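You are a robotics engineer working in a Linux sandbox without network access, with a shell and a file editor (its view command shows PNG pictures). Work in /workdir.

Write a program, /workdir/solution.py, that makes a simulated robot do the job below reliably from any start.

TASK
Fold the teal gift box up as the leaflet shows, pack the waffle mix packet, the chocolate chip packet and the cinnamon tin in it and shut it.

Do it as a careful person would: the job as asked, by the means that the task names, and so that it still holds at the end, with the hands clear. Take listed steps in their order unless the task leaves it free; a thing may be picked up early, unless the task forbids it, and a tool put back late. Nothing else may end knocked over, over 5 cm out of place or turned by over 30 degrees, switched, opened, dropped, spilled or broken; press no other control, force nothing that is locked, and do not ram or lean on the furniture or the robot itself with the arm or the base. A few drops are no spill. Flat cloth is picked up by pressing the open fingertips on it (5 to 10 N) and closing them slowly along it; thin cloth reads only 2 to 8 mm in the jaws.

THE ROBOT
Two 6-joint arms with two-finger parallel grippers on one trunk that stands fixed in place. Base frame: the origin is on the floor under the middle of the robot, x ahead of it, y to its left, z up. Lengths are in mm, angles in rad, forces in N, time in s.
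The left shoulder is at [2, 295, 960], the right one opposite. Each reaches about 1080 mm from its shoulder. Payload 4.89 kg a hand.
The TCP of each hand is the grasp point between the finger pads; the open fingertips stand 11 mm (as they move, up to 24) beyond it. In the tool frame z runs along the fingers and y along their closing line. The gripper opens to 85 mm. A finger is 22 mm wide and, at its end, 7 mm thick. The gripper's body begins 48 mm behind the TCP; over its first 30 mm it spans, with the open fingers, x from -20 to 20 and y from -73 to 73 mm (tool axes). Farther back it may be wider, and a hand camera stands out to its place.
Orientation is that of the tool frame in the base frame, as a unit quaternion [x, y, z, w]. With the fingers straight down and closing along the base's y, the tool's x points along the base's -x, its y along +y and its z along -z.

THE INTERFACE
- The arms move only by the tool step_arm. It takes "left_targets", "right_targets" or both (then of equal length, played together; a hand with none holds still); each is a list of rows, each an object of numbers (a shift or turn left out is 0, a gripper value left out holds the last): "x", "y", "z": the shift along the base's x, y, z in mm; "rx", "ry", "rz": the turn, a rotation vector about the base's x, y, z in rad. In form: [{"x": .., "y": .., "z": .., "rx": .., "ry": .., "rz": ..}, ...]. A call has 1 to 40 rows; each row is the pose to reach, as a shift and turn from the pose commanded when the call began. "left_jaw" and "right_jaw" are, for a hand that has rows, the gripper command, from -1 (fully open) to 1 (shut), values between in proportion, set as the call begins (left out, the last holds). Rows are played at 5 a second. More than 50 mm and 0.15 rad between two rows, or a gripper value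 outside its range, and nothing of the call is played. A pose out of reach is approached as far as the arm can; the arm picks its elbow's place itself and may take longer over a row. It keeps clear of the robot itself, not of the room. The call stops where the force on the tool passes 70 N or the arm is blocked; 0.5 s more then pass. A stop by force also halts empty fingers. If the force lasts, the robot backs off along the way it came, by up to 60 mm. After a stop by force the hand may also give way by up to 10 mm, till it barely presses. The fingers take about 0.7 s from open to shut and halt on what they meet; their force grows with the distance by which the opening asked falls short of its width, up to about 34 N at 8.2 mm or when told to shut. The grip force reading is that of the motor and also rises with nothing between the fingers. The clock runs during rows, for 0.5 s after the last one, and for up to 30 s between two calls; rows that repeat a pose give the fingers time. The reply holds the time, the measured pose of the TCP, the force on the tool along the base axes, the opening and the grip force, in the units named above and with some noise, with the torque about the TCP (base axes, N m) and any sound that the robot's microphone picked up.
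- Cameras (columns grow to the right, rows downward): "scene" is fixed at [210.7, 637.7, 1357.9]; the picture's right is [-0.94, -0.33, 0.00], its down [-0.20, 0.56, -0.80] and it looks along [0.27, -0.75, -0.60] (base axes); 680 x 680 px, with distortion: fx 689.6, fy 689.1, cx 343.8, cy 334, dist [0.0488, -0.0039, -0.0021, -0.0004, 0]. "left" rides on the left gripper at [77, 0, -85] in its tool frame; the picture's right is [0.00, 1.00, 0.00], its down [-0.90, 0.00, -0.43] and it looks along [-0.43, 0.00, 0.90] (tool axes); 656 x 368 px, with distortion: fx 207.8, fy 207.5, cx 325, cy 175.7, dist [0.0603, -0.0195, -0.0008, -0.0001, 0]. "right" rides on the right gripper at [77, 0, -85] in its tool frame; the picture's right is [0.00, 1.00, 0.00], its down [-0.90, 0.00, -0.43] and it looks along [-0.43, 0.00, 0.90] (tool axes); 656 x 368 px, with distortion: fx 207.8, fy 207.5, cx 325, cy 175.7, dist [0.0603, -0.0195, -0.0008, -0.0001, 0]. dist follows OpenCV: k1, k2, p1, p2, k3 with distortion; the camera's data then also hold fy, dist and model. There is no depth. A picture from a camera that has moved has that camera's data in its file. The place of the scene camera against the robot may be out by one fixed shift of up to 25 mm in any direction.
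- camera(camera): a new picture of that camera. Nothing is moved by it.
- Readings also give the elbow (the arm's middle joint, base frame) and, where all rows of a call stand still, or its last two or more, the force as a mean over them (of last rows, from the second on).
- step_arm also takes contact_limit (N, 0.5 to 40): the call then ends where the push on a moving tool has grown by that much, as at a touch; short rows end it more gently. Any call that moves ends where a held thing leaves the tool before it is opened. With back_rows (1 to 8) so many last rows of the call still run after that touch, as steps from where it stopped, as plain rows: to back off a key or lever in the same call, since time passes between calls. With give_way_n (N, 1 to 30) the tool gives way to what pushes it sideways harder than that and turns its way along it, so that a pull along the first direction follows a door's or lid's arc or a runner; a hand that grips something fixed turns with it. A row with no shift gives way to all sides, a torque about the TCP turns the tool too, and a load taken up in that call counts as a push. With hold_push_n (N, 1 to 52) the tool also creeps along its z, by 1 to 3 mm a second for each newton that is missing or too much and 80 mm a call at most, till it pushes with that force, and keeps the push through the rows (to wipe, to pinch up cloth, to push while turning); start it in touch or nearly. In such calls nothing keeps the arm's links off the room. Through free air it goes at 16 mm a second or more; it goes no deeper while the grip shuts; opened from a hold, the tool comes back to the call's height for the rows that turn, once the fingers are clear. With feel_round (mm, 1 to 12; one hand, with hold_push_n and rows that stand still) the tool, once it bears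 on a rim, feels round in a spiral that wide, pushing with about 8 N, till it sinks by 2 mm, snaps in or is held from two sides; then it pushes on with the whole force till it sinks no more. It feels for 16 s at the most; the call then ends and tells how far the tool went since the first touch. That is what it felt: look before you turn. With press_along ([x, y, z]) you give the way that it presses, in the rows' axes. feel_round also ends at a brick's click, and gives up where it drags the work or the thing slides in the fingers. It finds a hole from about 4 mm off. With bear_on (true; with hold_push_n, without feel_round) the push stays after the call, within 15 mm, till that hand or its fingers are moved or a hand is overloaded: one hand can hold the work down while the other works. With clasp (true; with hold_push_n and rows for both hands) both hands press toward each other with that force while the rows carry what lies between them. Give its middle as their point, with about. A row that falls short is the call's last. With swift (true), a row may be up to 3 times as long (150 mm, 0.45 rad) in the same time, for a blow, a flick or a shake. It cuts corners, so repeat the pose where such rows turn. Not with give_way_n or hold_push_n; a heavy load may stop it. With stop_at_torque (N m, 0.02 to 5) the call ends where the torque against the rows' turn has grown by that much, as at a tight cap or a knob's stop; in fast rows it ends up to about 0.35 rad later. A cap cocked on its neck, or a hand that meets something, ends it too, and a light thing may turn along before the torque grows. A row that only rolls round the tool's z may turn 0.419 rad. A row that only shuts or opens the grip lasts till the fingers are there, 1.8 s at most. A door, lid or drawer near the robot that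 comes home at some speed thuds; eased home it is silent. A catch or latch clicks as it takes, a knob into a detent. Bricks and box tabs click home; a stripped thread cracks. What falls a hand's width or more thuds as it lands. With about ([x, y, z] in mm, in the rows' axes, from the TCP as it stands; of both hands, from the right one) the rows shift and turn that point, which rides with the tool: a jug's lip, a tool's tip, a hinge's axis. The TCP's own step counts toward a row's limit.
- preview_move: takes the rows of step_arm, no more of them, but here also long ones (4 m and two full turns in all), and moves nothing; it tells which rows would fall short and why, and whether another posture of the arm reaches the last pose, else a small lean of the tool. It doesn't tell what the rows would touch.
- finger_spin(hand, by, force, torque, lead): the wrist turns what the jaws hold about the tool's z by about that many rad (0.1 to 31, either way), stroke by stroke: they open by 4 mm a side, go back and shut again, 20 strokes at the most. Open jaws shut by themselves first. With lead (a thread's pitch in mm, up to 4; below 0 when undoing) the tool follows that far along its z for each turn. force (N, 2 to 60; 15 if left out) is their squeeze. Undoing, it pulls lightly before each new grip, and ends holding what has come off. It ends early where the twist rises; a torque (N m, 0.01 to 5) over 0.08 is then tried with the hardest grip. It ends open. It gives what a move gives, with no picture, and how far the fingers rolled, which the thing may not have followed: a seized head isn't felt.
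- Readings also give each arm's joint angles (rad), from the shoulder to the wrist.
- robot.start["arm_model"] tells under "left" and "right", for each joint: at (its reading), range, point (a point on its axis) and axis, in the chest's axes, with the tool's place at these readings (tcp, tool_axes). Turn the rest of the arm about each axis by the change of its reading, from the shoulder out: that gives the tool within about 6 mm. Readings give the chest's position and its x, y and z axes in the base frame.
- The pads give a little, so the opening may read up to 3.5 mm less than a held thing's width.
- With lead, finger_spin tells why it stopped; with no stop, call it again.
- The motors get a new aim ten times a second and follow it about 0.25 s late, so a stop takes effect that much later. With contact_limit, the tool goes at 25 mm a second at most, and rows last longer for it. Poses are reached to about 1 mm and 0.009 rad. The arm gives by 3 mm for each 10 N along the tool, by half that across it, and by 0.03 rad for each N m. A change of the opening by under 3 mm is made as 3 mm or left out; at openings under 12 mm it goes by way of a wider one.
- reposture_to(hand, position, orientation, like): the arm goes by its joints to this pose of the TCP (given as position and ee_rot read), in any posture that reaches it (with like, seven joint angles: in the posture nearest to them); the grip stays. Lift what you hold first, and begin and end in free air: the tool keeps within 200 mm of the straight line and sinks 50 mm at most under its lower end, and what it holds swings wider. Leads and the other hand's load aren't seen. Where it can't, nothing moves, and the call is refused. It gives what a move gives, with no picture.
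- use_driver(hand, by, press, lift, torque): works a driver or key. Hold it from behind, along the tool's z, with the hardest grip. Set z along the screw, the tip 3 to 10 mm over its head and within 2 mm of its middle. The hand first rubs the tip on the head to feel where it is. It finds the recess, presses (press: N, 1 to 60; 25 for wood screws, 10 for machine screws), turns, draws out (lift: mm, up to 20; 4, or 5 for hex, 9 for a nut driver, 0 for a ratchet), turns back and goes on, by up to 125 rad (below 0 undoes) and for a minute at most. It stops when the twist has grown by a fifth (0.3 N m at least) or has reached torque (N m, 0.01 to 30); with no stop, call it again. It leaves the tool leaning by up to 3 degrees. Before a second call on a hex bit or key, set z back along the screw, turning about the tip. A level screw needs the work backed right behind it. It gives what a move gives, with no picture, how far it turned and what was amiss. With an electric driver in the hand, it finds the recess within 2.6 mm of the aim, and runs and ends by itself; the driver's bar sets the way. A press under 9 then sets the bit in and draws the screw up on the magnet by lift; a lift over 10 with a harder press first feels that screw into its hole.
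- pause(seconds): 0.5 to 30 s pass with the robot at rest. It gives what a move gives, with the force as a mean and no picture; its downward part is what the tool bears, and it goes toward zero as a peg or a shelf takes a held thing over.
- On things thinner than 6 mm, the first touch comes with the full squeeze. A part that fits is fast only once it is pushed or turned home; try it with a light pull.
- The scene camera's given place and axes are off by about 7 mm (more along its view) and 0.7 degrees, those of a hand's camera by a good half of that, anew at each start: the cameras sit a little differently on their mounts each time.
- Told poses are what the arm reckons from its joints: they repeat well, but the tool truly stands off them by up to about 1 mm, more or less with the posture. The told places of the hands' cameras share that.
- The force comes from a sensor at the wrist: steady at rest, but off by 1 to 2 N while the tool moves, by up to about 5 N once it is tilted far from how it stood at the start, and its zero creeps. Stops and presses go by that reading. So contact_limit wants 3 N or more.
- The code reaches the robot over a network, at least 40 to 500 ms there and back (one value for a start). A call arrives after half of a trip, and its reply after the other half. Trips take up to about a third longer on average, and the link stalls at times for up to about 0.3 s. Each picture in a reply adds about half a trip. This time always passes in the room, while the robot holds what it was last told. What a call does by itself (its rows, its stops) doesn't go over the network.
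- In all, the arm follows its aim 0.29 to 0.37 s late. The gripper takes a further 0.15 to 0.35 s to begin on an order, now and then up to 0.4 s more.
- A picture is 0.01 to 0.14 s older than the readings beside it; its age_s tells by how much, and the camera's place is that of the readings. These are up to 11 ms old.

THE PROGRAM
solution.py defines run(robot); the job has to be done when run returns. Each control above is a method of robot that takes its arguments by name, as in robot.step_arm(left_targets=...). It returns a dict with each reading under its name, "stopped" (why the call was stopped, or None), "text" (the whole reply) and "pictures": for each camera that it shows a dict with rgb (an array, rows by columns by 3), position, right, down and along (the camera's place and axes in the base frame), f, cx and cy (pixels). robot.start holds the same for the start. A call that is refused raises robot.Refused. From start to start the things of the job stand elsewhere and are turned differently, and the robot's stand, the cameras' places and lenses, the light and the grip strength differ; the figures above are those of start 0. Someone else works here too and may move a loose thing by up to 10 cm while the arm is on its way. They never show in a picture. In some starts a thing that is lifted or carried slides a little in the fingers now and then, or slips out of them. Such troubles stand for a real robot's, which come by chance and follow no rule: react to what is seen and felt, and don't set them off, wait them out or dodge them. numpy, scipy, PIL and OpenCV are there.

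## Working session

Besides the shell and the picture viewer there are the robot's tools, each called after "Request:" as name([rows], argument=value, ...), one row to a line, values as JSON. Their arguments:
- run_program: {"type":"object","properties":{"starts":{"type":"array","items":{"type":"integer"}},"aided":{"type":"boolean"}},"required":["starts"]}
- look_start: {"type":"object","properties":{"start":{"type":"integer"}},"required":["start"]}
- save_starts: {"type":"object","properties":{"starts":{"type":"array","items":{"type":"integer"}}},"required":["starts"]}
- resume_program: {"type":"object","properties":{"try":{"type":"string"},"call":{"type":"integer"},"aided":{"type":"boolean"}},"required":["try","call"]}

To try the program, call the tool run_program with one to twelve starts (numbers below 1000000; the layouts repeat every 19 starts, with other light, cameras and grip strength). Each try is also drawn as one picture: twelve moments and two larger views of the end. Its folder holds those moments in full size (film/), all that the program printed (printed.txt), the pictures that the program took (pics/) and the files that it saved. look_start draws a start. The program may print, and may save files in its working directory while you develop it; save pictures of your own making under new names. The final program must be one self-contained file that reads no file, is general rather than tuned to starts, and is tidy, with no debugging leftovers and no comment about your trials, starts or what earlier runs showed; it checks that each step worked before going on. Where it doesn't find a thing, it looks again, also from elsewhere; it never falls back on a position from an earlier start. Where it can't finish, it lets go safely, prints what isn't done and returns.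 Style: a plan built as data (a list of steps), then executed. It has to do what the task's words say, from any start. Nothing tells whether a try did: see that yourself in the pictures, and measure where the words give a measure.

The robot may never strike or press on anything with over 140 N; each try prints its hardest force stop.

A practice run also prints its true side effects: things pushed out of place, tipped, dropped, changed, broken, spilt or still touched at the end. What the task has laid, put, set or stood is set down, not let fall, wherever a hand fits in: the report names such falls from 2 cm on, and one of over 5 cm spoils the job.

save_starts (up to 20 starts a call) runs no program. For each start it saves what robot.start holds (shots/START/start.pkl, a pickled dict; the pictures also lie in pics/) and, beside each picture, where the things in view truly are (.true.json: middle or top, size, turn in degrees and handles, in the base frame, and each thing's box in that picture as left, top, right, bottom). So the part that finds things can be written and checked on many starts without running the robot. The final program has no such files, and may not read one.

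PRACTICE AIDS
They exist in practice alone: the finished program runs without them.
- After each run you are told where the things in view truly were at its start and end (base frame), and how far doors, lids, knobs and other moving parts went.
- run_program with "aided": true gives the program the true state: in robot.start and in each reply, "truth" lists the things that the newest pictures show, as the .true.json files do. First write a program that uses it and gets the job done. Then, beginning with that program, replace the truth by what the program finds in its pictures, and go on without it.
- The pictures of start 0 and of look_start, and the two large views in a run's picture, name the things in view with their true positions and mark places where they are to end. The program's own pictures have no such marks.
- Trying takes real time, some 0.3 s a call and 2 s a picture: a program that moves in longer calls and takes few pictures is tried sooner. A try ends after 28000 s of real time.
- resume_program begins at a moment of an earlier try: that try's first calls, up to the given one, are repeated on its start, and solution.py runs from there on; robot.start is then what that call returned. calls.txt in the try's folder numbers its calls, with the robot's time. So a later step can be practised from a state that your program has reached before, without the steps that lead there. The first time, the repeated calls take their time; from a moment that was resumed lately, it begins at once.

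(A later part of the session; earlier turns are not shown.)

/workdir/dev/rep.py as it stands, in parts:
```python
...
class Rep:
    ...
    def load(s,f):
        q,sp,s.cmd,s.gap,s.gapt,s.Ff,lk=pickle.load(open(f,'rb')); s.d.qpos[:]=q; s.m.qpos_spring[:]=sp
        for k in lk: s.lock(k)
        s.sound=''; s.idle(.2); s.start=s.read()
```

```bash
cd /workdir; ls; cat mk.sh; cat dev/xlib.py; cat dev/st.py; cat dev/e.py
```

```text
__pycache__
dev
mk.sh
pics
runs
shots
solution.py
start0
tmp
cat dev/xlib.py dev/st.py dev/e.py > solution.py; python3 -m py_compile solution.py
import numpy as np, cv2, pickle, time
from scipy.spatial.transform import Rotation as Rot
np.set_printoptions(precision=1,suppress=True,linewidth=200)
def A(*a): return np.array(a,float)
def Rz(a): return Rot.from_euler('z',a,degrees=True).as_matrix()
def Ry(a): return Rot.from_euler('y',a,degrees=True).as_matrix()
def Rx(a): return Rot.from_euler('x',a,degrees=True).as_matrix()
DOWN=np.diag([-1.,1,-1])
class X:
    def __init__(s,robot):
        s.r=robot; s.last=robot.start; s.cmd={}; s.th={}
        for h in('left','right'): s.sync(h)
        s.take(robot.start); s.n=0; s.m=0
    def take(s,o):
        if 'left_position' in o: s.last=o
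        t=o.get('truth')
        if t:
            if isinstance(t,dict): t=t.get('things',t)
            s.fresh={x['name'].replace('teal gift box ',''):x for x in t}
            s.th.update(s.fresh)
    def pose(s,h): return np.array(s.last[h+'_position'],float),Rot.from_quat(s.last[h+'_ee_rot']).as_matrix()
    def F(s,h): return np.array(s.last[h+'_ft_force'],float)
    def sync(s,h):
        p,R=s.pose(h); f=R.T@s.F(h); s.cmd[h]=(p-R@(f*A(.15,.15,.3))*(np.linalg.norm(f)>4)*(not s.last.get('stopped')),R)
    def rows(s,paths,**kw):
        n=max(len(v) for v in paths.values())
        for i0 in range(0,n,40):
            a={}
            for h,P in paths.items():
                p0,R0=s.cmd[h]; P=list(P)+[P[-1]]*(n-len(P)); rr=[]
                for p,R in P[i0:i0+40]:
                    d=p-p0; w=Rot.from_matrix(R@R0.T).as_rotvec()
                    rr.append(dict(x=float(d[0]),y=float(d[1]),z=float(d[2]),rx=float(w[0]),ry=float(w[1]),rz=float(w[2])))
                a[h+'_targets']=rr; s.cmd[h]=P[i0:i0+40][-1]
            o=s.r.step_arm(**a,**kw); s.take(o); s.n+=1
            extra=[l for l in o['text'].split('\n') if not l.startswith(('clock','left_','right_','chest','left joints','right joints','stops so far'))]
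            extra=[('touch' if 'changed by as much' in l else l) for l in extra]
            if extra and extra!=['touch']: print('  #',s.ncall(),' | '.join(extra)[:220])
            if o['stopped'] or 'hold_push_n' in kw or 'give_way_n' in kw:
                for h in paths: s.sync(h)
            else:
                for h in paths:
                    e=s.pose(h)[0]-s.cmd[h][0]
                    if np.linalg.norm(s.F(h))<3 and np.linalg.norm(e)>1.6: print('  resync',h,s.ncall(),e); s.sync(h)
            if o['stopped']: return o
        return o
    def line(s,a,b,step=40,rot=.13):
        w=Rot.from_matrix(b[1]@a[1].T).as_rotvec()
        n=int(max(1,np.ceil(np.linalg.norm(b[0]-a[0])/step),np.ceil(np.linalg.norm(w)/rot)))
        return [(a[0]+(b[0]-a[0])*k/n,Rot.from_rotvec(w*k/n).as_matrix()@a[1]) for k in range(1,n+1)]
    def via(s,h,*pts,step=40):
        c=s.cmd[h]; P=[]
        for q in pts:
            if not isinstance(q,tuple): q=(q,c[1])
            P+=s.line(c,q,step); c=q
        return P
    def go(s,h,*pts,step=40,jaw=None,**kw):
        if jaw is not None: kw[h+'_jaw']=jaw
        P=s.via(h,*pts,step=step); o=s.rows({h:P},**kw)
        if o['stopped'] and 'left the tool' in o['text']: o=s.rows({h:s.via(h,P[-1],step=step)},**kw)
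        return o
    def jaw(s,h,j,n=1): return s.rows({h:[s.cmd[h]]*n},**{h+'_jaw':j})
    def cam(s,c,name=None):
        o=s.r.camera(camera=c); s.m+=1; s.take(o); p=o['pictures'][c]
        if name: pickle.dump(dict(p,truth=o.get('truth'),readings={k:v for k,v in s.last.items() if k not in('pictures',)}),open(name+'.pkl','wb'))
        return p
    def angles(s): return ' '.join(f"{''.join(w[0] for w in n.split())}={t['now']:.0f}" for n,t in sorted(s.fresh.items()) if 'now' in t)
    def frame(s):
        b=s.th['teal gift box']; s.o=A(b['centre'][0],b['centre'][1],740); s.B=Rz(b['yaw']+90)
    def W(s,u,v,z): return s.o+s.B@A(u,v,z)
    def loc(s,h): return s.B.T@(s.pose(h)[0]-s.o)
    def Fl(s,h): return s.B.T@s.F(h)
    def say(s,t,h=None):
        print(f"[{s.n}] t={s.last['clock']:.1f} {t}",*( [h,s.loc(h),'F',s.Fl(h),'gap',s.last[h+'_finger_gap']] if h else []))
    def tip(s,u,v,z,R,off=(0,0,24)):
        R=s.B@R; return (s.W(u,v,z)-R@A(*off),R)
    def tiploc(s,h,off=(0,0,24)):
        p,R=s.pose(h); return s.B.T@(p+R@A(*off)-s.o)
    def rest(s,t=0.5): s.m+=1; s.take(s.r.pause(seconds=t))
    def ncall(s): return s.n+s.m
    def mF(s,h): return s.B.T@np.array(s.last.get(h+'_mean force',s.last[h+'_ft_force']))
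    def shift(s,h,*d,**kw): return s.go(h,s.cmd[h][0]+s.B@A(*d),**kw)
    def box(s):
        b=s.th['teal gift box']; return s.B.T@(A(*b['centre'])-s.o),b['yaw'],b.get('tilt')
    def touch(s,h,u,v,R,off=(0,0,24),z=6,jaw=None,high=80):
        s.go(h,s.tip(u,v,high,R,off),s.tip(u,v,z+20,R,off),s.tip(u,v,z+6,R,off),s.tip(u,v,z,R,off),jaw=jaw)
        s.go(h,s.tip(u,v,-6,R,off),contact_limit=3,step=1.5)
        return s.tiploc(h,off)[2]
    def bear(s,h,n=25,rows=4):
        return s.rows({h:[s.cmd[h]]*rows},hold_push_n=n,bear_on=True)
    def ang(s,*names,cams=('scene','right','left')):
        got={}
        for c in cams:
            s.cam(c); got.update({n:s.fresh[n]['now'] for n in names if n in s.fresh})
            if len(got)==len(names): break
        return [got.get(n) for n in names]
    def edge_lift(s,h,B,hinge,L,V,amax=40,N=8,high=200,RR=None,half=7,log=None):
        """B: rotation about z; flap lies toward -x of B, hinge at x=-hinge"""
        if RR is None: RR=B@Rz(90)@DOWN
        def T(u,z): p=B@A(u,V,z); return s.tip(*p,RR)
        u=-hinge-L-half
        p=B@A(u-6,V,0)
        z0=s.touch(h,p[0],p[1],RR,jaw=1,high=high)
        s.go(h,T(u-6,z0),T(u-3,z0),step=2); s.rest(); f0=(B.T@s.mF(h))[0]
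        s.go(h,T(u+8,z0),contact_limit=4,step=1)
        u0=(B.T@s.tiploc(h))[0]+1.5
        for k in range(6):
            s.rows({h:[T(u0,z0)]*3}); f=f0-(B.T@s.mF(h))[0]
            if f>N-1: break
            u0+=min(2,(N-f)/3+.3)
        s.say(f'edge {u0-u:.1f} z0 {z0:.1f} f {f:.1f} k {k}',h)
        P=[T(u0+L*(1-np.cos(t)),z0+L*np.sin(t)) for t in np.radians(np.linspace(0,amax,int(amax/3)+1))]
        if log:
            for i in range(0,len(P),3): s.rows({h:P[i:i+3]}); print(s.ang(*log,cams=(h,'scene')),s.tiploc(h),s.Fl(h))
        else: s.rows({h:P})
OPEN=(0,0,11)
def opn(gap): return 1-gap/42.5
def tipz(gap): return 11+np.sqrt(57.5**2-(37-(85-gap)/2)**2)-44
def mirR(R,s): M=np.diag([1.,s,1]); return M@R@M
def hand(s): return 'left' if s>0 else 'right'
def hold(x,h,u,v,R,gap=85,n=35,high=120,z=6):
    off=(0,0,tipz(gap))
    x.touch(h,u,v,R,off,z=z,jaw=opn(gap),high=high)
    x.rows({h:[x.cmd[h]]*4},hold_push_n=n,bear_on=True,press_along=[0,0,-1])
def unhold(x,h,up=110):
    x.sync(h); x.shift(h,0,0,up,jaw=-1)
def lift(x,h,B,hinge,L,V,RR,amax=48,N=6,high=130,keep=True):
    """edge lies toward -x of B; closed finger's outer face"""
    E=np.append(RR.T[:2,0]*7,24); T=lambda u,z:x.tip(*(B@A(u,V,z)),B@Ry(1)@RR,E); at=lambda:B.T@x.tiploc(h,E)
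    u=-hinge-L
    x.go(h,T(u-6,high),T(u-6,26),T(u-6,11),T(u-6,5),jaw=1)
    x.go(h,T(u-6,-5),contact_limit=3,step=1.5); z0=at()[2]; f0=B.T@x.Fl(h)
    x.go(h,T(u+7,z0),contact_limit=4,step=1.2); e=at()[0]; u0=e+1.5
    for k in range(8):
        x.rows({h:[T(u0,z0)]*3}); f=f0-B.T@x.mF(h)
        if f[0]>N-1: break
        u0+=min(1.7,(N-f[0])/3+.3)
    q=at()
    x.rows({h:[T(u0+L*(1-np.cos(t)),z0+L*np.sin(t)) for t in np.radians(np.linspace(0,amax,int(amax/3)+1))[1:]]},**(dict(hold_push_n=N,press_along=list(x.B@B[:,0])) if keep else {}))
    print(f'  edge {e-u:.1f} cmd {u0-u:.1f} meas {q[0]-u:.1f} z0 {z0:.1f} {q[2]:.1f} k {k}',f,'end',f0-B.T@x.Fl(h),at()-A(q[0]+L*(1-np.cos(np.radians(amax))),V,z0+L*np.sin(np.radians(amax))))
    return q[0]-u
class Paddle:
    """inner face of an open finger, pushing toward +x of B"""
    def __init__(s,x,h,B,RR,gap=85):
        s.x,s.h,s.B,s.RR=x,h,B,RR; s.E=np.append(RR.T[:2,0]*-gap/2,tipz(gap))
    def T(s,u,v,z,lean=0,side=0): return s.x.tip(*(s.B@A(u,v,z)),s.B@Rx(side)@Ry(-lean)@s.RR,s.E)
    def arc(s,hinge,V,a,r,lean,side=0):
        t=np.radians(a); return s.T(-hinge-r*np.cos(t)-np.sin(t),V,1+r*np.sin(t)-np.cos(t),lean,side)
def front(x,over=146,chk=lambda *t:0):
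    hold(x,'left',22,35,DOWN,gap=85,n=40,high=150)
    V=-50; R=Rz(90)@DOWN; h='right'
    lift(x,h,np.eye(3),55.7,58.3,V,R,high=150); chk('lift',('right',))
    k=Paddle(x,h,np.eye(3),R)
    x.shift(h,-20,0,25); x.go(h,k.T(-135,V,45,25),k.T(-125,V,8,25),jaw=-1); chk('free',('right',))
    def P(a): return k.arc(55.7,V,a,np.interp(a,[10,40],[50,45]),np.interp(a,[60,130],[25,5]),np.interp(a,[30,90],[0,25]))
    x.rows({h:[P(a) for a in np.linspace(8,90,14)]}); chk('90',('right',))
    x.rows({h:[P(a) for a in np.linspace(90,25,8)]}); chk('free',('right',))
    x.rows({h:[P(a) for a in np.linspace(25,over,20)]}); chk('over')
    x.rows({h:[P(a) for a in np.linspace(over,60,10)]}); chk('free',('right',))
def ear(x,s,e,b,chk,over=150,rho=35,hz=17):
    """s side (+1 left), e end (-1 front, +1 back), b wall angle"""
    h=hand(s); b=np.radians(b); w=A(e*np.cos(b),0,np.sin(b)); n=A(-e*np.sin(b),0,np.cos(b)); out=A(0,s,0)
    def P(g,dz=0,back=0):
        t=np.radians(g); d=np.cos(t)*out+np.sin(t)*n; o=-np.cos(t)*n+np.sin(t)*out
        p=A(e*55.7,s*88.5,1)+rho*d+(11*abs(np.cos(t))+7*abs(np.sin(t))+1+back)*o+hz*w; p[2]=hz+dz
        return x.tip(*p,DOWN)
    x.go(h,P(-10,70,14),P(-10,0,14),jaw=1)
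    x.rows({h:[P(g) for g in np.linspace(-10,over,17)]}); chk('ear over',(h,'scene'))
    x.rows({h:[P(g) for g in np.linspace(over,70,7)]+[P(70,35),P(70,70)]}); chk('ear free',(h,'scene'))
def mkchk(x,cams=('scene','right','left')):
    def chk(t,cams=cams):
        got={}; F=[x.Fl(h) for h in('left','right')]
        for c in cams: x.cam(c); got.update(x.fresh)
        b=x.box()
        print(f'[{x.ncall()}] {t}:',b[0],b[1]+90,b[2],' '.join(f"{''.join(w[0] for w in n.split())}={q['now']:.0f}" for n,q in sorted(got.items()) if abs(q.get('now',0))>.6),'| F',*F)
    return chk
def run(robot):
    x=X(robot); x.o=A(406,39,740); x.B=Rz(5); chk=mkchk(x); h='right'
    x.shift(h,-10,-30,80)
    unhold(x,'left',100)
    hold(x,'left',0,125,Rz(-90)@DOWN,gap=70,n=25)
    ear(x,-1,-1,78,chk)
    x.go(h,x.tip(0,-220,110,DOWN))
    unhold(x,'left',100)
    hold(x,'left',3,-30,Rz(-90)@DOWN,gap=50,n=35)
    lift(x,h,Rz(90),151,59.5,0,Rz(-90)@DOWN,amax=60,high=100); chk('lift',(h,'scene'))
    x.shift(h,0,-45,10); chk('free',(h,'scene'))
```

View /workdir/start0/pics/000_scene.png

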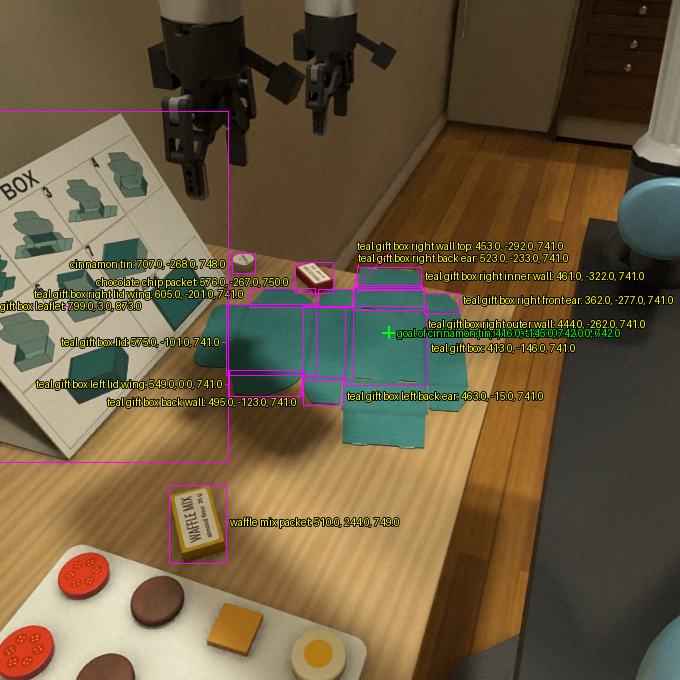

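```bash
cd /workdir; cat runs/019_start8/printed.txt; tail -25 runs/019_start8/calls.txt | cut -c1-260; cat runs/018_start8/printed.txt; cat dev/viz.py
```

```text
  resync right 1 [ 1.5  0.9 -1.4]
  resync left 2 [-1.8  1.5 -2.3]
[9] ear over: [0. 0. 1.] 5.0 0 fw=75 lfe=-11 rfe=148 | F [-2.5  3.7 24.1] [ 0.4 -0.3  0.1]
[12] ear free: [0. 0. 1.] 5.0 0 fw=73 lfe=-11 rfe=79 | F [-2.3  4.3 23.6] [ 0.2 -0.2 -0.2]
  resync left 14 [-1.3  0.8 -0.9]
  edge -5.4 cmd 8.1 meas 6.4 z0 0.2 1.7 k 7 [ 3.   0.5 -4.4] end [ 0.6 -0.1  0.9] [25.3  0.5 -0.5]
[31] lift: [ 0.9 -1.1  1. ] 5.0 0 fw=73 lfe=-11 rfe=79 | F [-2.2  6.8 35.1] [-0.1 -0.7 -0.1]
[34] free: [ 0.9 -1.1  1. ] 5.0 0 fw=73 lfe=-11 rfe=79 | F [-2.1  6.9 35.1] [ 0.2  0.2 -0.1]
37 70.8 s step_arm
38 71.1 s camera
39 71.4 s camera
40 73.0 s step_arm
41 74.4 s step_arm
42 77.0 s step_arm
43 78.8 s step_arm
44 81.1 s step_arm
45 82.9 s step_arm
46 84.8 s step_arm
47 86.2 s step_arm
48 87.7 s step_arm
49 89.1 s step_arm
50 90.5 s step_arm
51 92.0 s step_arm
52 93.4 s step_arm
53 94.8 s step_arm
54 96.2 s step_arm
55 97.7 s step_arm
56 102.5 s step_arm
57 102.7 s camera
58 103.1 s camera
59 104.5 s step_arm
60 104.7 s camera
61 105.0 s camera
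  edge -4.8 cmd 4.7 meas 2.7 z0 0.3 0.2 k 5 [ 6.1  0.8 -0.7] end [ 4.   0.3 -0.9]
[14] lift: [ 1.  -0.1  1. ] 5.0 0 fw=47 | F [-6.9  2.4 39.8] [-4.1 -0.4  1.1]
[17] free: [ 1.  -0.1  1. ] 5.0 0 fw=20 | F [-8.2  2.  39.8] [0.3 0.1 0.2]
[19] 90: [ 1.  -0.1  1. ] 5.0 0 fw=88 | F [-8.4  2.4 40.2] [-1.2 -0.5  1.2]
[21] free: [ 1.  -0.1  1. ] 5.0 0 fw=44 | F [-7.7  1.7 39.7] [ 0.1 -0.  -0.2]
[25] over: [ 1.  -0.1  1. ] 5.0 0 fw=146 lfe=-17 rfe=-17 | F [-7.3  2.1 39.7] [-6.4  1.4  6.7]
[27] free: [ 1.  -0.1  1. ] 5.0 0 fw=78 lfe=-4 rfe=-4 | F [-6.9  2.1 39.7] [ 0.3 -0.1  0.5]
import pickle,numpy as np,cv2,json,glob,os
def proj(p,P):
    d=P-np.array(p['position']); x=d@np.array(p['right']); y=d@np.array(p['down']); z=d@np.array(p['along'])
    z=np.where(z>1,z,np.nan)
    x=x/z;y=y/z;k1,k2,p1,p2,k3=p['dist'];r=x*x+y*y;s=1+k1*r+k2*r*r+k3*r**3
    s=np.where(r<3.6,s,np.nan)
    return np.stack([p['f']*(x*s+2*p1*x*y+p2*(r+2*x*x))+p['cx'],p['fy']*(y*s+p1*(r+2*y*y)+2*p2*x*y)+p['cy']],-1)
def rect(p,o,ex,ey,xr,yr,s=2,grid=20):
    xs=np.arange(xr[0],xr[1],1/s); ys=np.arange(yr[0],yr[1],1/s)
    P=o+xs[None,:,None]*ex+ys[:,None,None]*ey
    q=np.nan_to_num(proj(p,P),nan=-99).astype(np.float32)
    im=cv2.remap(np.ascontiguousarray(p['rgb'][...,::-1]),q[...,0],q[...,1],cv2.INTER_CUBIC)
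    if grid:
        ov=im.copy()
        for a in range(int(np.ceil(xr[0]/grid))*grid,xr[1],grid):
            cv2.line(ov,(int((a-xr[0])*s),0),(int((a-xr[0])*s),im.shape[0]),(255,255,255),1); cv2.putText(im,str(a),(int((a-xr[0])*s)+1,10),0,.33,(0,255,255),1);cv2.putText(ov,str(a),(int((a-xr[0])*s)+1,10),0,.33,(0,255,255),1)
        for a in range(int(np.ceil(yr[0]/grid))*grid,yr[1],grid):
            cv2.line(ov,(0,int((a-yr[0])*s)),(im.shape[1],int((a-yr[0])*s)),(255,255,255),1); cv2.putText(im,str(a),(0,int((a-yr[0])*s)-1),0,.33,(0,255,255),1);cv2.putText(ov,str(a),(0,int((a-yr[0])*s)-1),0,.33,(0,255,255),1)
        im=cv2.addWeighted(im,.75,ov,.25,0)
    return im
def load(f):
    if f.endswith('.pkl'): return pickle.load(open(f,'rb'))
    p=json.load(open(f[:-4]+'.json')); p['rgb']=cv2.imread(f)[...,::-1]; return p
```

```bash
cd /workdir
python3 - <<'E'
import json,glob
for s in range(19):
    t=json.load(open(glob.glob(f'shots/{s}/pics/*scene.true.json')[0]))
    if isinstance(t,dict): t=t.get('things',t)
    print(s,[(q['name'][:14],q.get('centre'),q.get('yaw')) for q in t if 'leaflet' in q['name'] or q['name'] in('waffle mix packet','chocolate chip packet','cinnamon tin')])
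E
wc dev/rep.py; sed -n 1,200p dev/rep.py | cut -c1-220 | head -90
```

```text
0 [('waffle mix pac', [510.0, 244.0, 749.0], -50.0), ('chocolate chip', [576.0, -267.0, 750.0], -40.0), ('cinnamon tin', [707.0, -268.0, 748.0], 135.0), ('gift box leafl', [799.0, 3.0, 873.0], -89.0)]
1 [('waffle mix pac', [547.0, 190.0, 749.0], -27.0), ('chocolate chip', [724.0, -202.0, 748.0], -91.0), ('cinnamon tin', [635.0, -240.0, 750.0], -151.0)]
2 [('waffle mix pac', [560.0, 249.0, 749.0], -160.0), ('chocolate chip', [558.0, -232.0, 748.0], -42.0), ('cinnamon tin', [704.0, -275.0, 748.0], -114.0), ('gift box leafl', [801.0, 7.0, 873.0], -96.0)]
3 [('waffle mix pac', [588.0, 343.0, 749.0], 167.0), ('chocolate chip', [475.0, -152.0, 748.0], 124.0), ('cinnamon tin', [585.0, -186.0, 748.0], -108.0)]
4 [('waffle mix pac', [591.0, 287.0, 749.0], 94.0), ('chocolate chip', [536.0, -203.0, 748.0], 94.0), ('cinnamon tin', [659.0, -189.0, 748.0], -32.0)]
5 [('waffle mix pac', [653.0, 227.0, 749.0], 54.0), ('chocolate chip', [585.0, -194.0, 748.0], -66.0), ('cinnamon tin', [761.0, -187.0, 748.0], 133.0), ('gift box leafl', [846.0, 89.0, 873.0], -89.0)]
6 [('waffle mix pac', [533.0, 128.0, 749.0], 156.0), ('chocolate chip', [508.0, -382.0, 748.0], 142.0), ('cinnamon tin', [699.0, -372.0, 748.0], 18.0), ('gift box leafl', [770.0, -116.0, 873.0], -89.0)]
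7 [('waffle mix pac', [603.0, 83.0, 749.0], -179.0), ('chocolate chip', [519.0, -370.0, 748.0], -9.0), ('cinnamon tin', [675.0, -299.0, 748.0], 156.0)]
8 [('waffle mix pac', [589.0, 263.0, 749.0], -18.0), ('chocolate chip', [505.0, -200.0, 748.0], -164.0), ('cinnamon tin', [644.0, -166.0, 748.0], -155.0), ('gift box leafl', [827.0, 50.0, 873.0], -91.0)]
9 [('waffle mix pac', [498.0, 143.0, 749.0], -113.0), ('chocolate chip', [641.0, -327.0, 748.0], 72.0), ('cinnamon tin', [566.0, -282.0, 748.0], -151.0)]
10 [('waffle mix pac', [543.0, 259.0, 749.0], -4.0), ('chocolate chip', [515.0, -150.0, 748.0], 89.0), ('cinnamon tin', [485.0, -229.0, 748.0], -3.0), ('gift box leafl', [771.0, 10.0, 873.0], -91.0), ('slider leaflet', [747.0, 622.0, 873.0], -90.0)]
11 [('waffle mix pac', [502.0, 147.0, 749.0], -59.0), ('chocolate chip', [537.0, -306.0, 748.0], -88.0), ('cinnamon tin', [620.0, -242.0, 748.0], 19.0), ('gift box leafl', [777.0, -65.0, 873.0], -90.0)]
12 [('waffle mix pac', [641.0, 136.0, 749.0], -60.0), ('chocolate chip', [669.0, -308.0, 748.0], -180.0), ('cinnamon tin', [560.0, -318.0, 750.0], -120.0)]
13 [('waffle mix pac', [534.0, 228.0, 749.0], -123.0), ('chocolate chip', [525.0, -136.0, 748.0], 41.0), ('cinnamon tin', [696.0, -230.0, 748.0], 64.0), ('gift box leafl', [764.0, 47.0, 873.0], -84.0)]
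14 [('waffle mix pac', [698.0, 294.0, 750.0], -103.0), ('chocolate chip', [384.0, -152.0, 748.0], -159.0), ('cinnamon tin', [571.0, -132.0, 748.0], -95.0)]
15 [('waffle mix pac', [618.0, 141.0, 751.0], 175.0), ('chocolate chip', [626.0, -274.0, 748.0], 129.0), ('cinnamon tin', [703.0, -237.0, 748.0], -9.0)]
16 [('waffle mix pac', [723.0, 136.0, 749.0], -90.0), ('chocolate chip', [613.0, -313.0, 748.0], -74.0), ('cinnamon tin', [684.0, -276.0, 748.0], -31.0)]
17 [('waffle mix pac', [524.0, 232.0, 749.0], 74.0), ('chocolate chip', [607.0, -222.0, 750.0], 114.0), ('cinnamon tin', [508.0, -290.0, 748.0], 100.0), ('gift box leafl', [804.0, -65.0, 873.0], -88.0)]
18 [('waffle mix pac', [658.0, 280.0, 749.0], -154.0), ('chocolate chip', [710.0, -125.0, 750.0], -103.0), ('cinnamon tin', [616.0, -247.0, 750.0], 129.0)]
  175   836 13931 dev/rep.py
"""My own rough replica of blank + grippers, for offline path checks only."""
import numpy as np, mujoco, cv2, collections, pickle
from scipy.spatial.transform import Rotation as Rot
from scipy.spatial import ConvexHull
T=1.7
def mir(p): return [(u,-v) for u,v in p]
def sym(p): return p+mir(p[::-1])
EAR=[(59,88.5),(59,133),(63,137.5),(98,137.5),(112,113),(112.5,88.5)]
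WING=[(116,82.4),(119,93),(128,105),(145,119),(165,131.5),(204,131.5),(222.5,82.4)]
PAN={'floor':(None,None,None,sym([(-55.7,90.8),(55.7,90.8)]),0),
 'front wall':('floor',(-55.7,0),(0,1),sym([(-114,88.5),(-55.7,88.5)]),177),
 'back wall':('floor',(55.7,0),(0,-1),sym([(55.7,88.5),(113.9,88.5)]),177),
 'lid':('back wall',(113.9,0),(0,-1),sym([(113.9,82.4),(223.6,82.4)]),165),
 'tuck flap':('lid',(223.6,0),(0,-1),sym([(223.6,78),(261,78),(271,73),(276,62)]),156)}
for n,s in(('left',1),('right',-1)):
    m=lambda p:[(u,s*v) for u,v in p]
    PAN[n+' front ear']=('front wall',(0,s*88.5),(s,0),m([(-u,v) for u,v in EAR]),54)
    PAN[n+' back ear']=('back wall',(0,s*88.5),(s,0),m(EAR),54)
    PAN[n+' outer wall']=('floor',(0,s*90.8),(s,0),m([(-57.5,90.8),(57.5,90.8),(57.5,148.7),(-57.5,148.7)]),113)
    PAN[n+' wall top']=(n+' outer wall',(0,s*148.7),(s,0),m([(-54.5,148.7),(54.5,148.7),(54.5,153.5),(-54.5,153.5)]),109)
    PAN[n+' inner wall']=(n+' wall top',(0,s*153.5),(s,0),m([(-54.5,153.5),(54.5,153.5),(52,210),(-52,210)]),109)
    PAN[n+' lid wing']=('lid',(0,s*82.4),(s,0),m(WING),107)
def prism(p,a,b,ax):
    return [np.insert(np.array(q,float),ax,t) for q in p for t in(a,b)]
def bar(a,b,w):
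    a,b=np.array(a,float),np.array(b,float); return [c+w*np.array([np.cos(t),np.sin(t)]) for c in(a,b) for t in np.arange(8)*np.pi/4]
ITEMS={'waffle mix packet':((80,44,18),.035),'chocolate chip packet':((70,36,17),.025),'cinnamon tin':((40,40,17),.015)}
class Rep:
    class Refused(Exception): pass
    def __init__(s,pos=(400,0),head=0,frac=.65,kk=.42,dens=.42,items=None):
        s.frac=frac; meshes=[]; s.verts={}
        def mesh(n,V,extra):
            V=np.array(V,float); n=n.replace(' ','_'); s.verts[n]=V
            meshes.append(f'<mesh name="{n}" vertex="{" ".join(f"{c/1e3:.6f}" for c in V.ravel())}"/>')
            return f'<geom name="{n}" type="mesh" mesh="{n}" {extra}/>'
        def body(n):
            par,piv,ax,poly,L=PAN[n]; nn=n.replace(' ','_')
            g=mesh(n,prism(poly,-T/2,T/2,2),f'density="{dens/T*1e3}" friction=".37" contype="1" conaffinity="7"')
            if par is None: hd=f'<body name="{nn}" pos="{pos[0]/1e3} {pos[1]/1e3} {(740+T/2)/1e3}" euler="0 0 {head}"><freejoint name="floor"/>'
            else: hd=f'<body name="{nn}"><joint name="{nn}" pos="{piv[0]/1e3} {piv[1]/1e3} 0" axis="{ax[0]} {ax[1]} 0" stiffness="{kk*L/1e3}" damping="{kk*L/1e3*.04}" armature="2e-6" range="-100 178"/>'
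            return hd+g+''.join(body(c) for c in PAN if PAN[c][0]==n)+'</body>'
        X=body('floor'); eq=''; act=''
        for h,ct in(('left',2),('right',4)):
            ex=f'contype="{ct}" conaffinity="{7-ct}" friction=".55" priority="1" mass=".02"'
            cyl=[(37.5*np.cos(t),37.5*np.sin(t)) for t in np.arange(12)*np.pi/6]
            g=mesh(h+'.body',prism(cyl,-190,-97,2),ex)+mesh(h+'.wrist',prism([(1.35*a,1.35*b) for a,b in cyl],-300,-190,2),ex)
            g+=mesh(h+'.palm',prism([(-20,-46),(20,-46),(40,-80),(37,-97),(-37,-97),(-40,-80)],-15,15,0),ex)
            g+=mesh(h+'.block',prism([(-55,-116),(-28,-116),(-28,-80),(-55,-80)],-18,18,1),ex)
            g+=mesh(h+'.cam',prism([(60,-89),(86,-79),(96,-100),(70,-111)],-15,15,1),ex)+mesh(h+'.arm',prism(bar((37,-117),(70,-102),5),-6,6,1),ex)
            for k,sg in(('p',1),('m',-1)):
                M=lambda p:[(sg*y,z) for y,z in p]
                J=lambda n,y,z,d:f'<joint name="{h}{k}{n}" pos="0 {sg*y/1e3} {z/1e3}" axis="{sg*d} 0 0" armature=".002" damping=".2"/>'
                g+='<body gravcomp="1">'+J(0,13.2,-77.5,1)+mesh(f'{h}.knuckle{k}',prism(M(bar((13.2,-77.5),(50.2,-33.5),6)),-18,18,0),ex)
                g+='<body gravcomp="1">'+J(1,50.2,-33.5,-1)+mesh(f'{h}.pad{k}',prism(M([(42.5,-26.5),(49,-26.5),(49,11),(42.5,11)]),-11,11,0),ex)
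                g+=mesh(f'{h}.back{k}',prism(M([(49,-26.5),(56,-26.5),(54,4),(49,6)]),-10,10,0),ex)
                g+=mesh(f'{h}.heel{k}',prism(M([(45,-27),(58,-26),(73,-33),(73,-44),(45,-38)]),-14,14,0),ex)+'</body></body>'
                g+='<body gravcomp="1">'+J(2,30.6,-83.5,1)+mesh(f'{h}.driver{k}',prism(M(bar((30.6,-83.5),(62.1,-85),5)),-7,7,0),ex)
                g+='<body gravcomp="1">'+J(3,62.1,-87.5,-1)+mesh(f'{h}.coupler{k}',prism(M(bar((62.1,-84),(68.2,-40),5.5)),-17,17,0),ex)+'</body></body>'
                for n in range(4): act+=f'<position joint="{h}{k}{n}" kp="{(25,60,25,25)[n]}"/>'
            y=.3 if h=='left' else -.3
            X+=f'<body name="m{h}" mocap="true" pos=".55 {y} 1.03" quat="0 0 1 0"/><body name="{h}" gravcomp="1" pos=".55 {y} 1.03" quat="0 0 1 0"><freejoint name="{h}"/><inertial pos="0 0 0" mass="1" diaginertia=".01 .0
            eq+=f'<weld body1="m{h}" body2="{h}" solref=".006 1" solimp=".95 .99 .001"/>'
        s.items=items or {}
        for n,(x,y,a) in s.items.items():
            (l,w,t),ms=ITEMS[n]
            poly=[(20*np.cos(q),20*np.sin(q)) for q in np.arange(16)*np.pi/8] if 'tin' in n else [(-l/2,-w/2),(l/2,-w/2),(l/2,w/2),(-l/2,w/2)]
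            X+=f'<body name="{n.replace(" ","_")}" pos="{x/1e3} {y/1e3} .7505" euler="0 0 {a}"><freejoint/>'+mesh(n,prism(poly,-t/2,t/2,2),f'mass="{ms}" friction=".4" contype="1" conaffinity="7"')+'</body>'
        xml=f'''<mujoco><option timestep=".001" cone="elliptic" impratio="10" integrator="implicitfast" iterations="30" noslip_iterations="2"/><default><geom solref=".004 1" solimp=".95 .99 .0005"/></default><asset>{"".j
        <worldbody><geom name="table" type="plane" size="2 2 1" pos="0 0 .74" friction=".37" contype="1" conaffinity="7"/>{X}</worldbody><equality>{eq}</equality><actuator>{act}</actuator></mujoco>'''
        s.m=mujoco.MjModel.from_xml_string(xml); s.d=mujoco.MjData(s.m); mujoco.mj_forward(s.m,s.d)
        s.hn=[n for n in PAN if n!='floor']; s.qa=np.array([s.m.joint(n.replace(' ','_')).qposadr[0] for n in s.hn])
        s.gn=[s.m.geom(i).name for i in range(s.m.ngeom)]
        s.cmd={h:(s.d.body(h).xpos*1e3,s.d.body(h).xmat.reshape(3,3).copy()) for h in('left','right')}
        s.Ff={h:np.zeros(3) for h in s.cmd}; s.gap={h:85. for h in s.cmd}; s.gapt=dict(s.gap); s.bear={}
        s.seen=collections.OrderedDict(); s.locked=set(); s.peak={}; s.sound=''; s.frames=[]; s.start=s.read()
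    def set(s,**a):
        for n,v in a.items():
            for k,q in zip(s.hn,s.qa):
                if n.replace('_',' ') in k and (n!='lid' or k=='lid'):
                    s.d.qpos[q]=s.m.qpos_spring[q]=np.radians(v)
        mujoco.mj_forward(s.m,s.d); s.start=s.read()
    def lock(s,side):
        s.locked.add(side); s.sound='click'
        for k,q in zip(s.hn,s.qa):
            if side in k and 'wall' in k: s.m.qpos_spring[q]=np.pi/2; j=s.m.joint(k.replace(' ','_')); j.stiffness[0]=5; j.damping[0]=.05
    def tick(s,tg):
        m,d=s.m,s.d; F={h:np.zeros(3) for h in s.cmd}; f=np.zeros(6)
        for i,h in enumerate(s.cmd):
            p,R=tg[h]; p=p+R@((R.T@s.Ff[h])*[.15,.15,.3]); d.mocap_pos[i]=p/1e3; d.mocap_quat[i]=Rot.from_matrix(R).as_quat()[[3,0,1,2]]
            s.gap[h]+=np.clip(s.gapt[h]-s.gap[h],-1.2,1.2)
```

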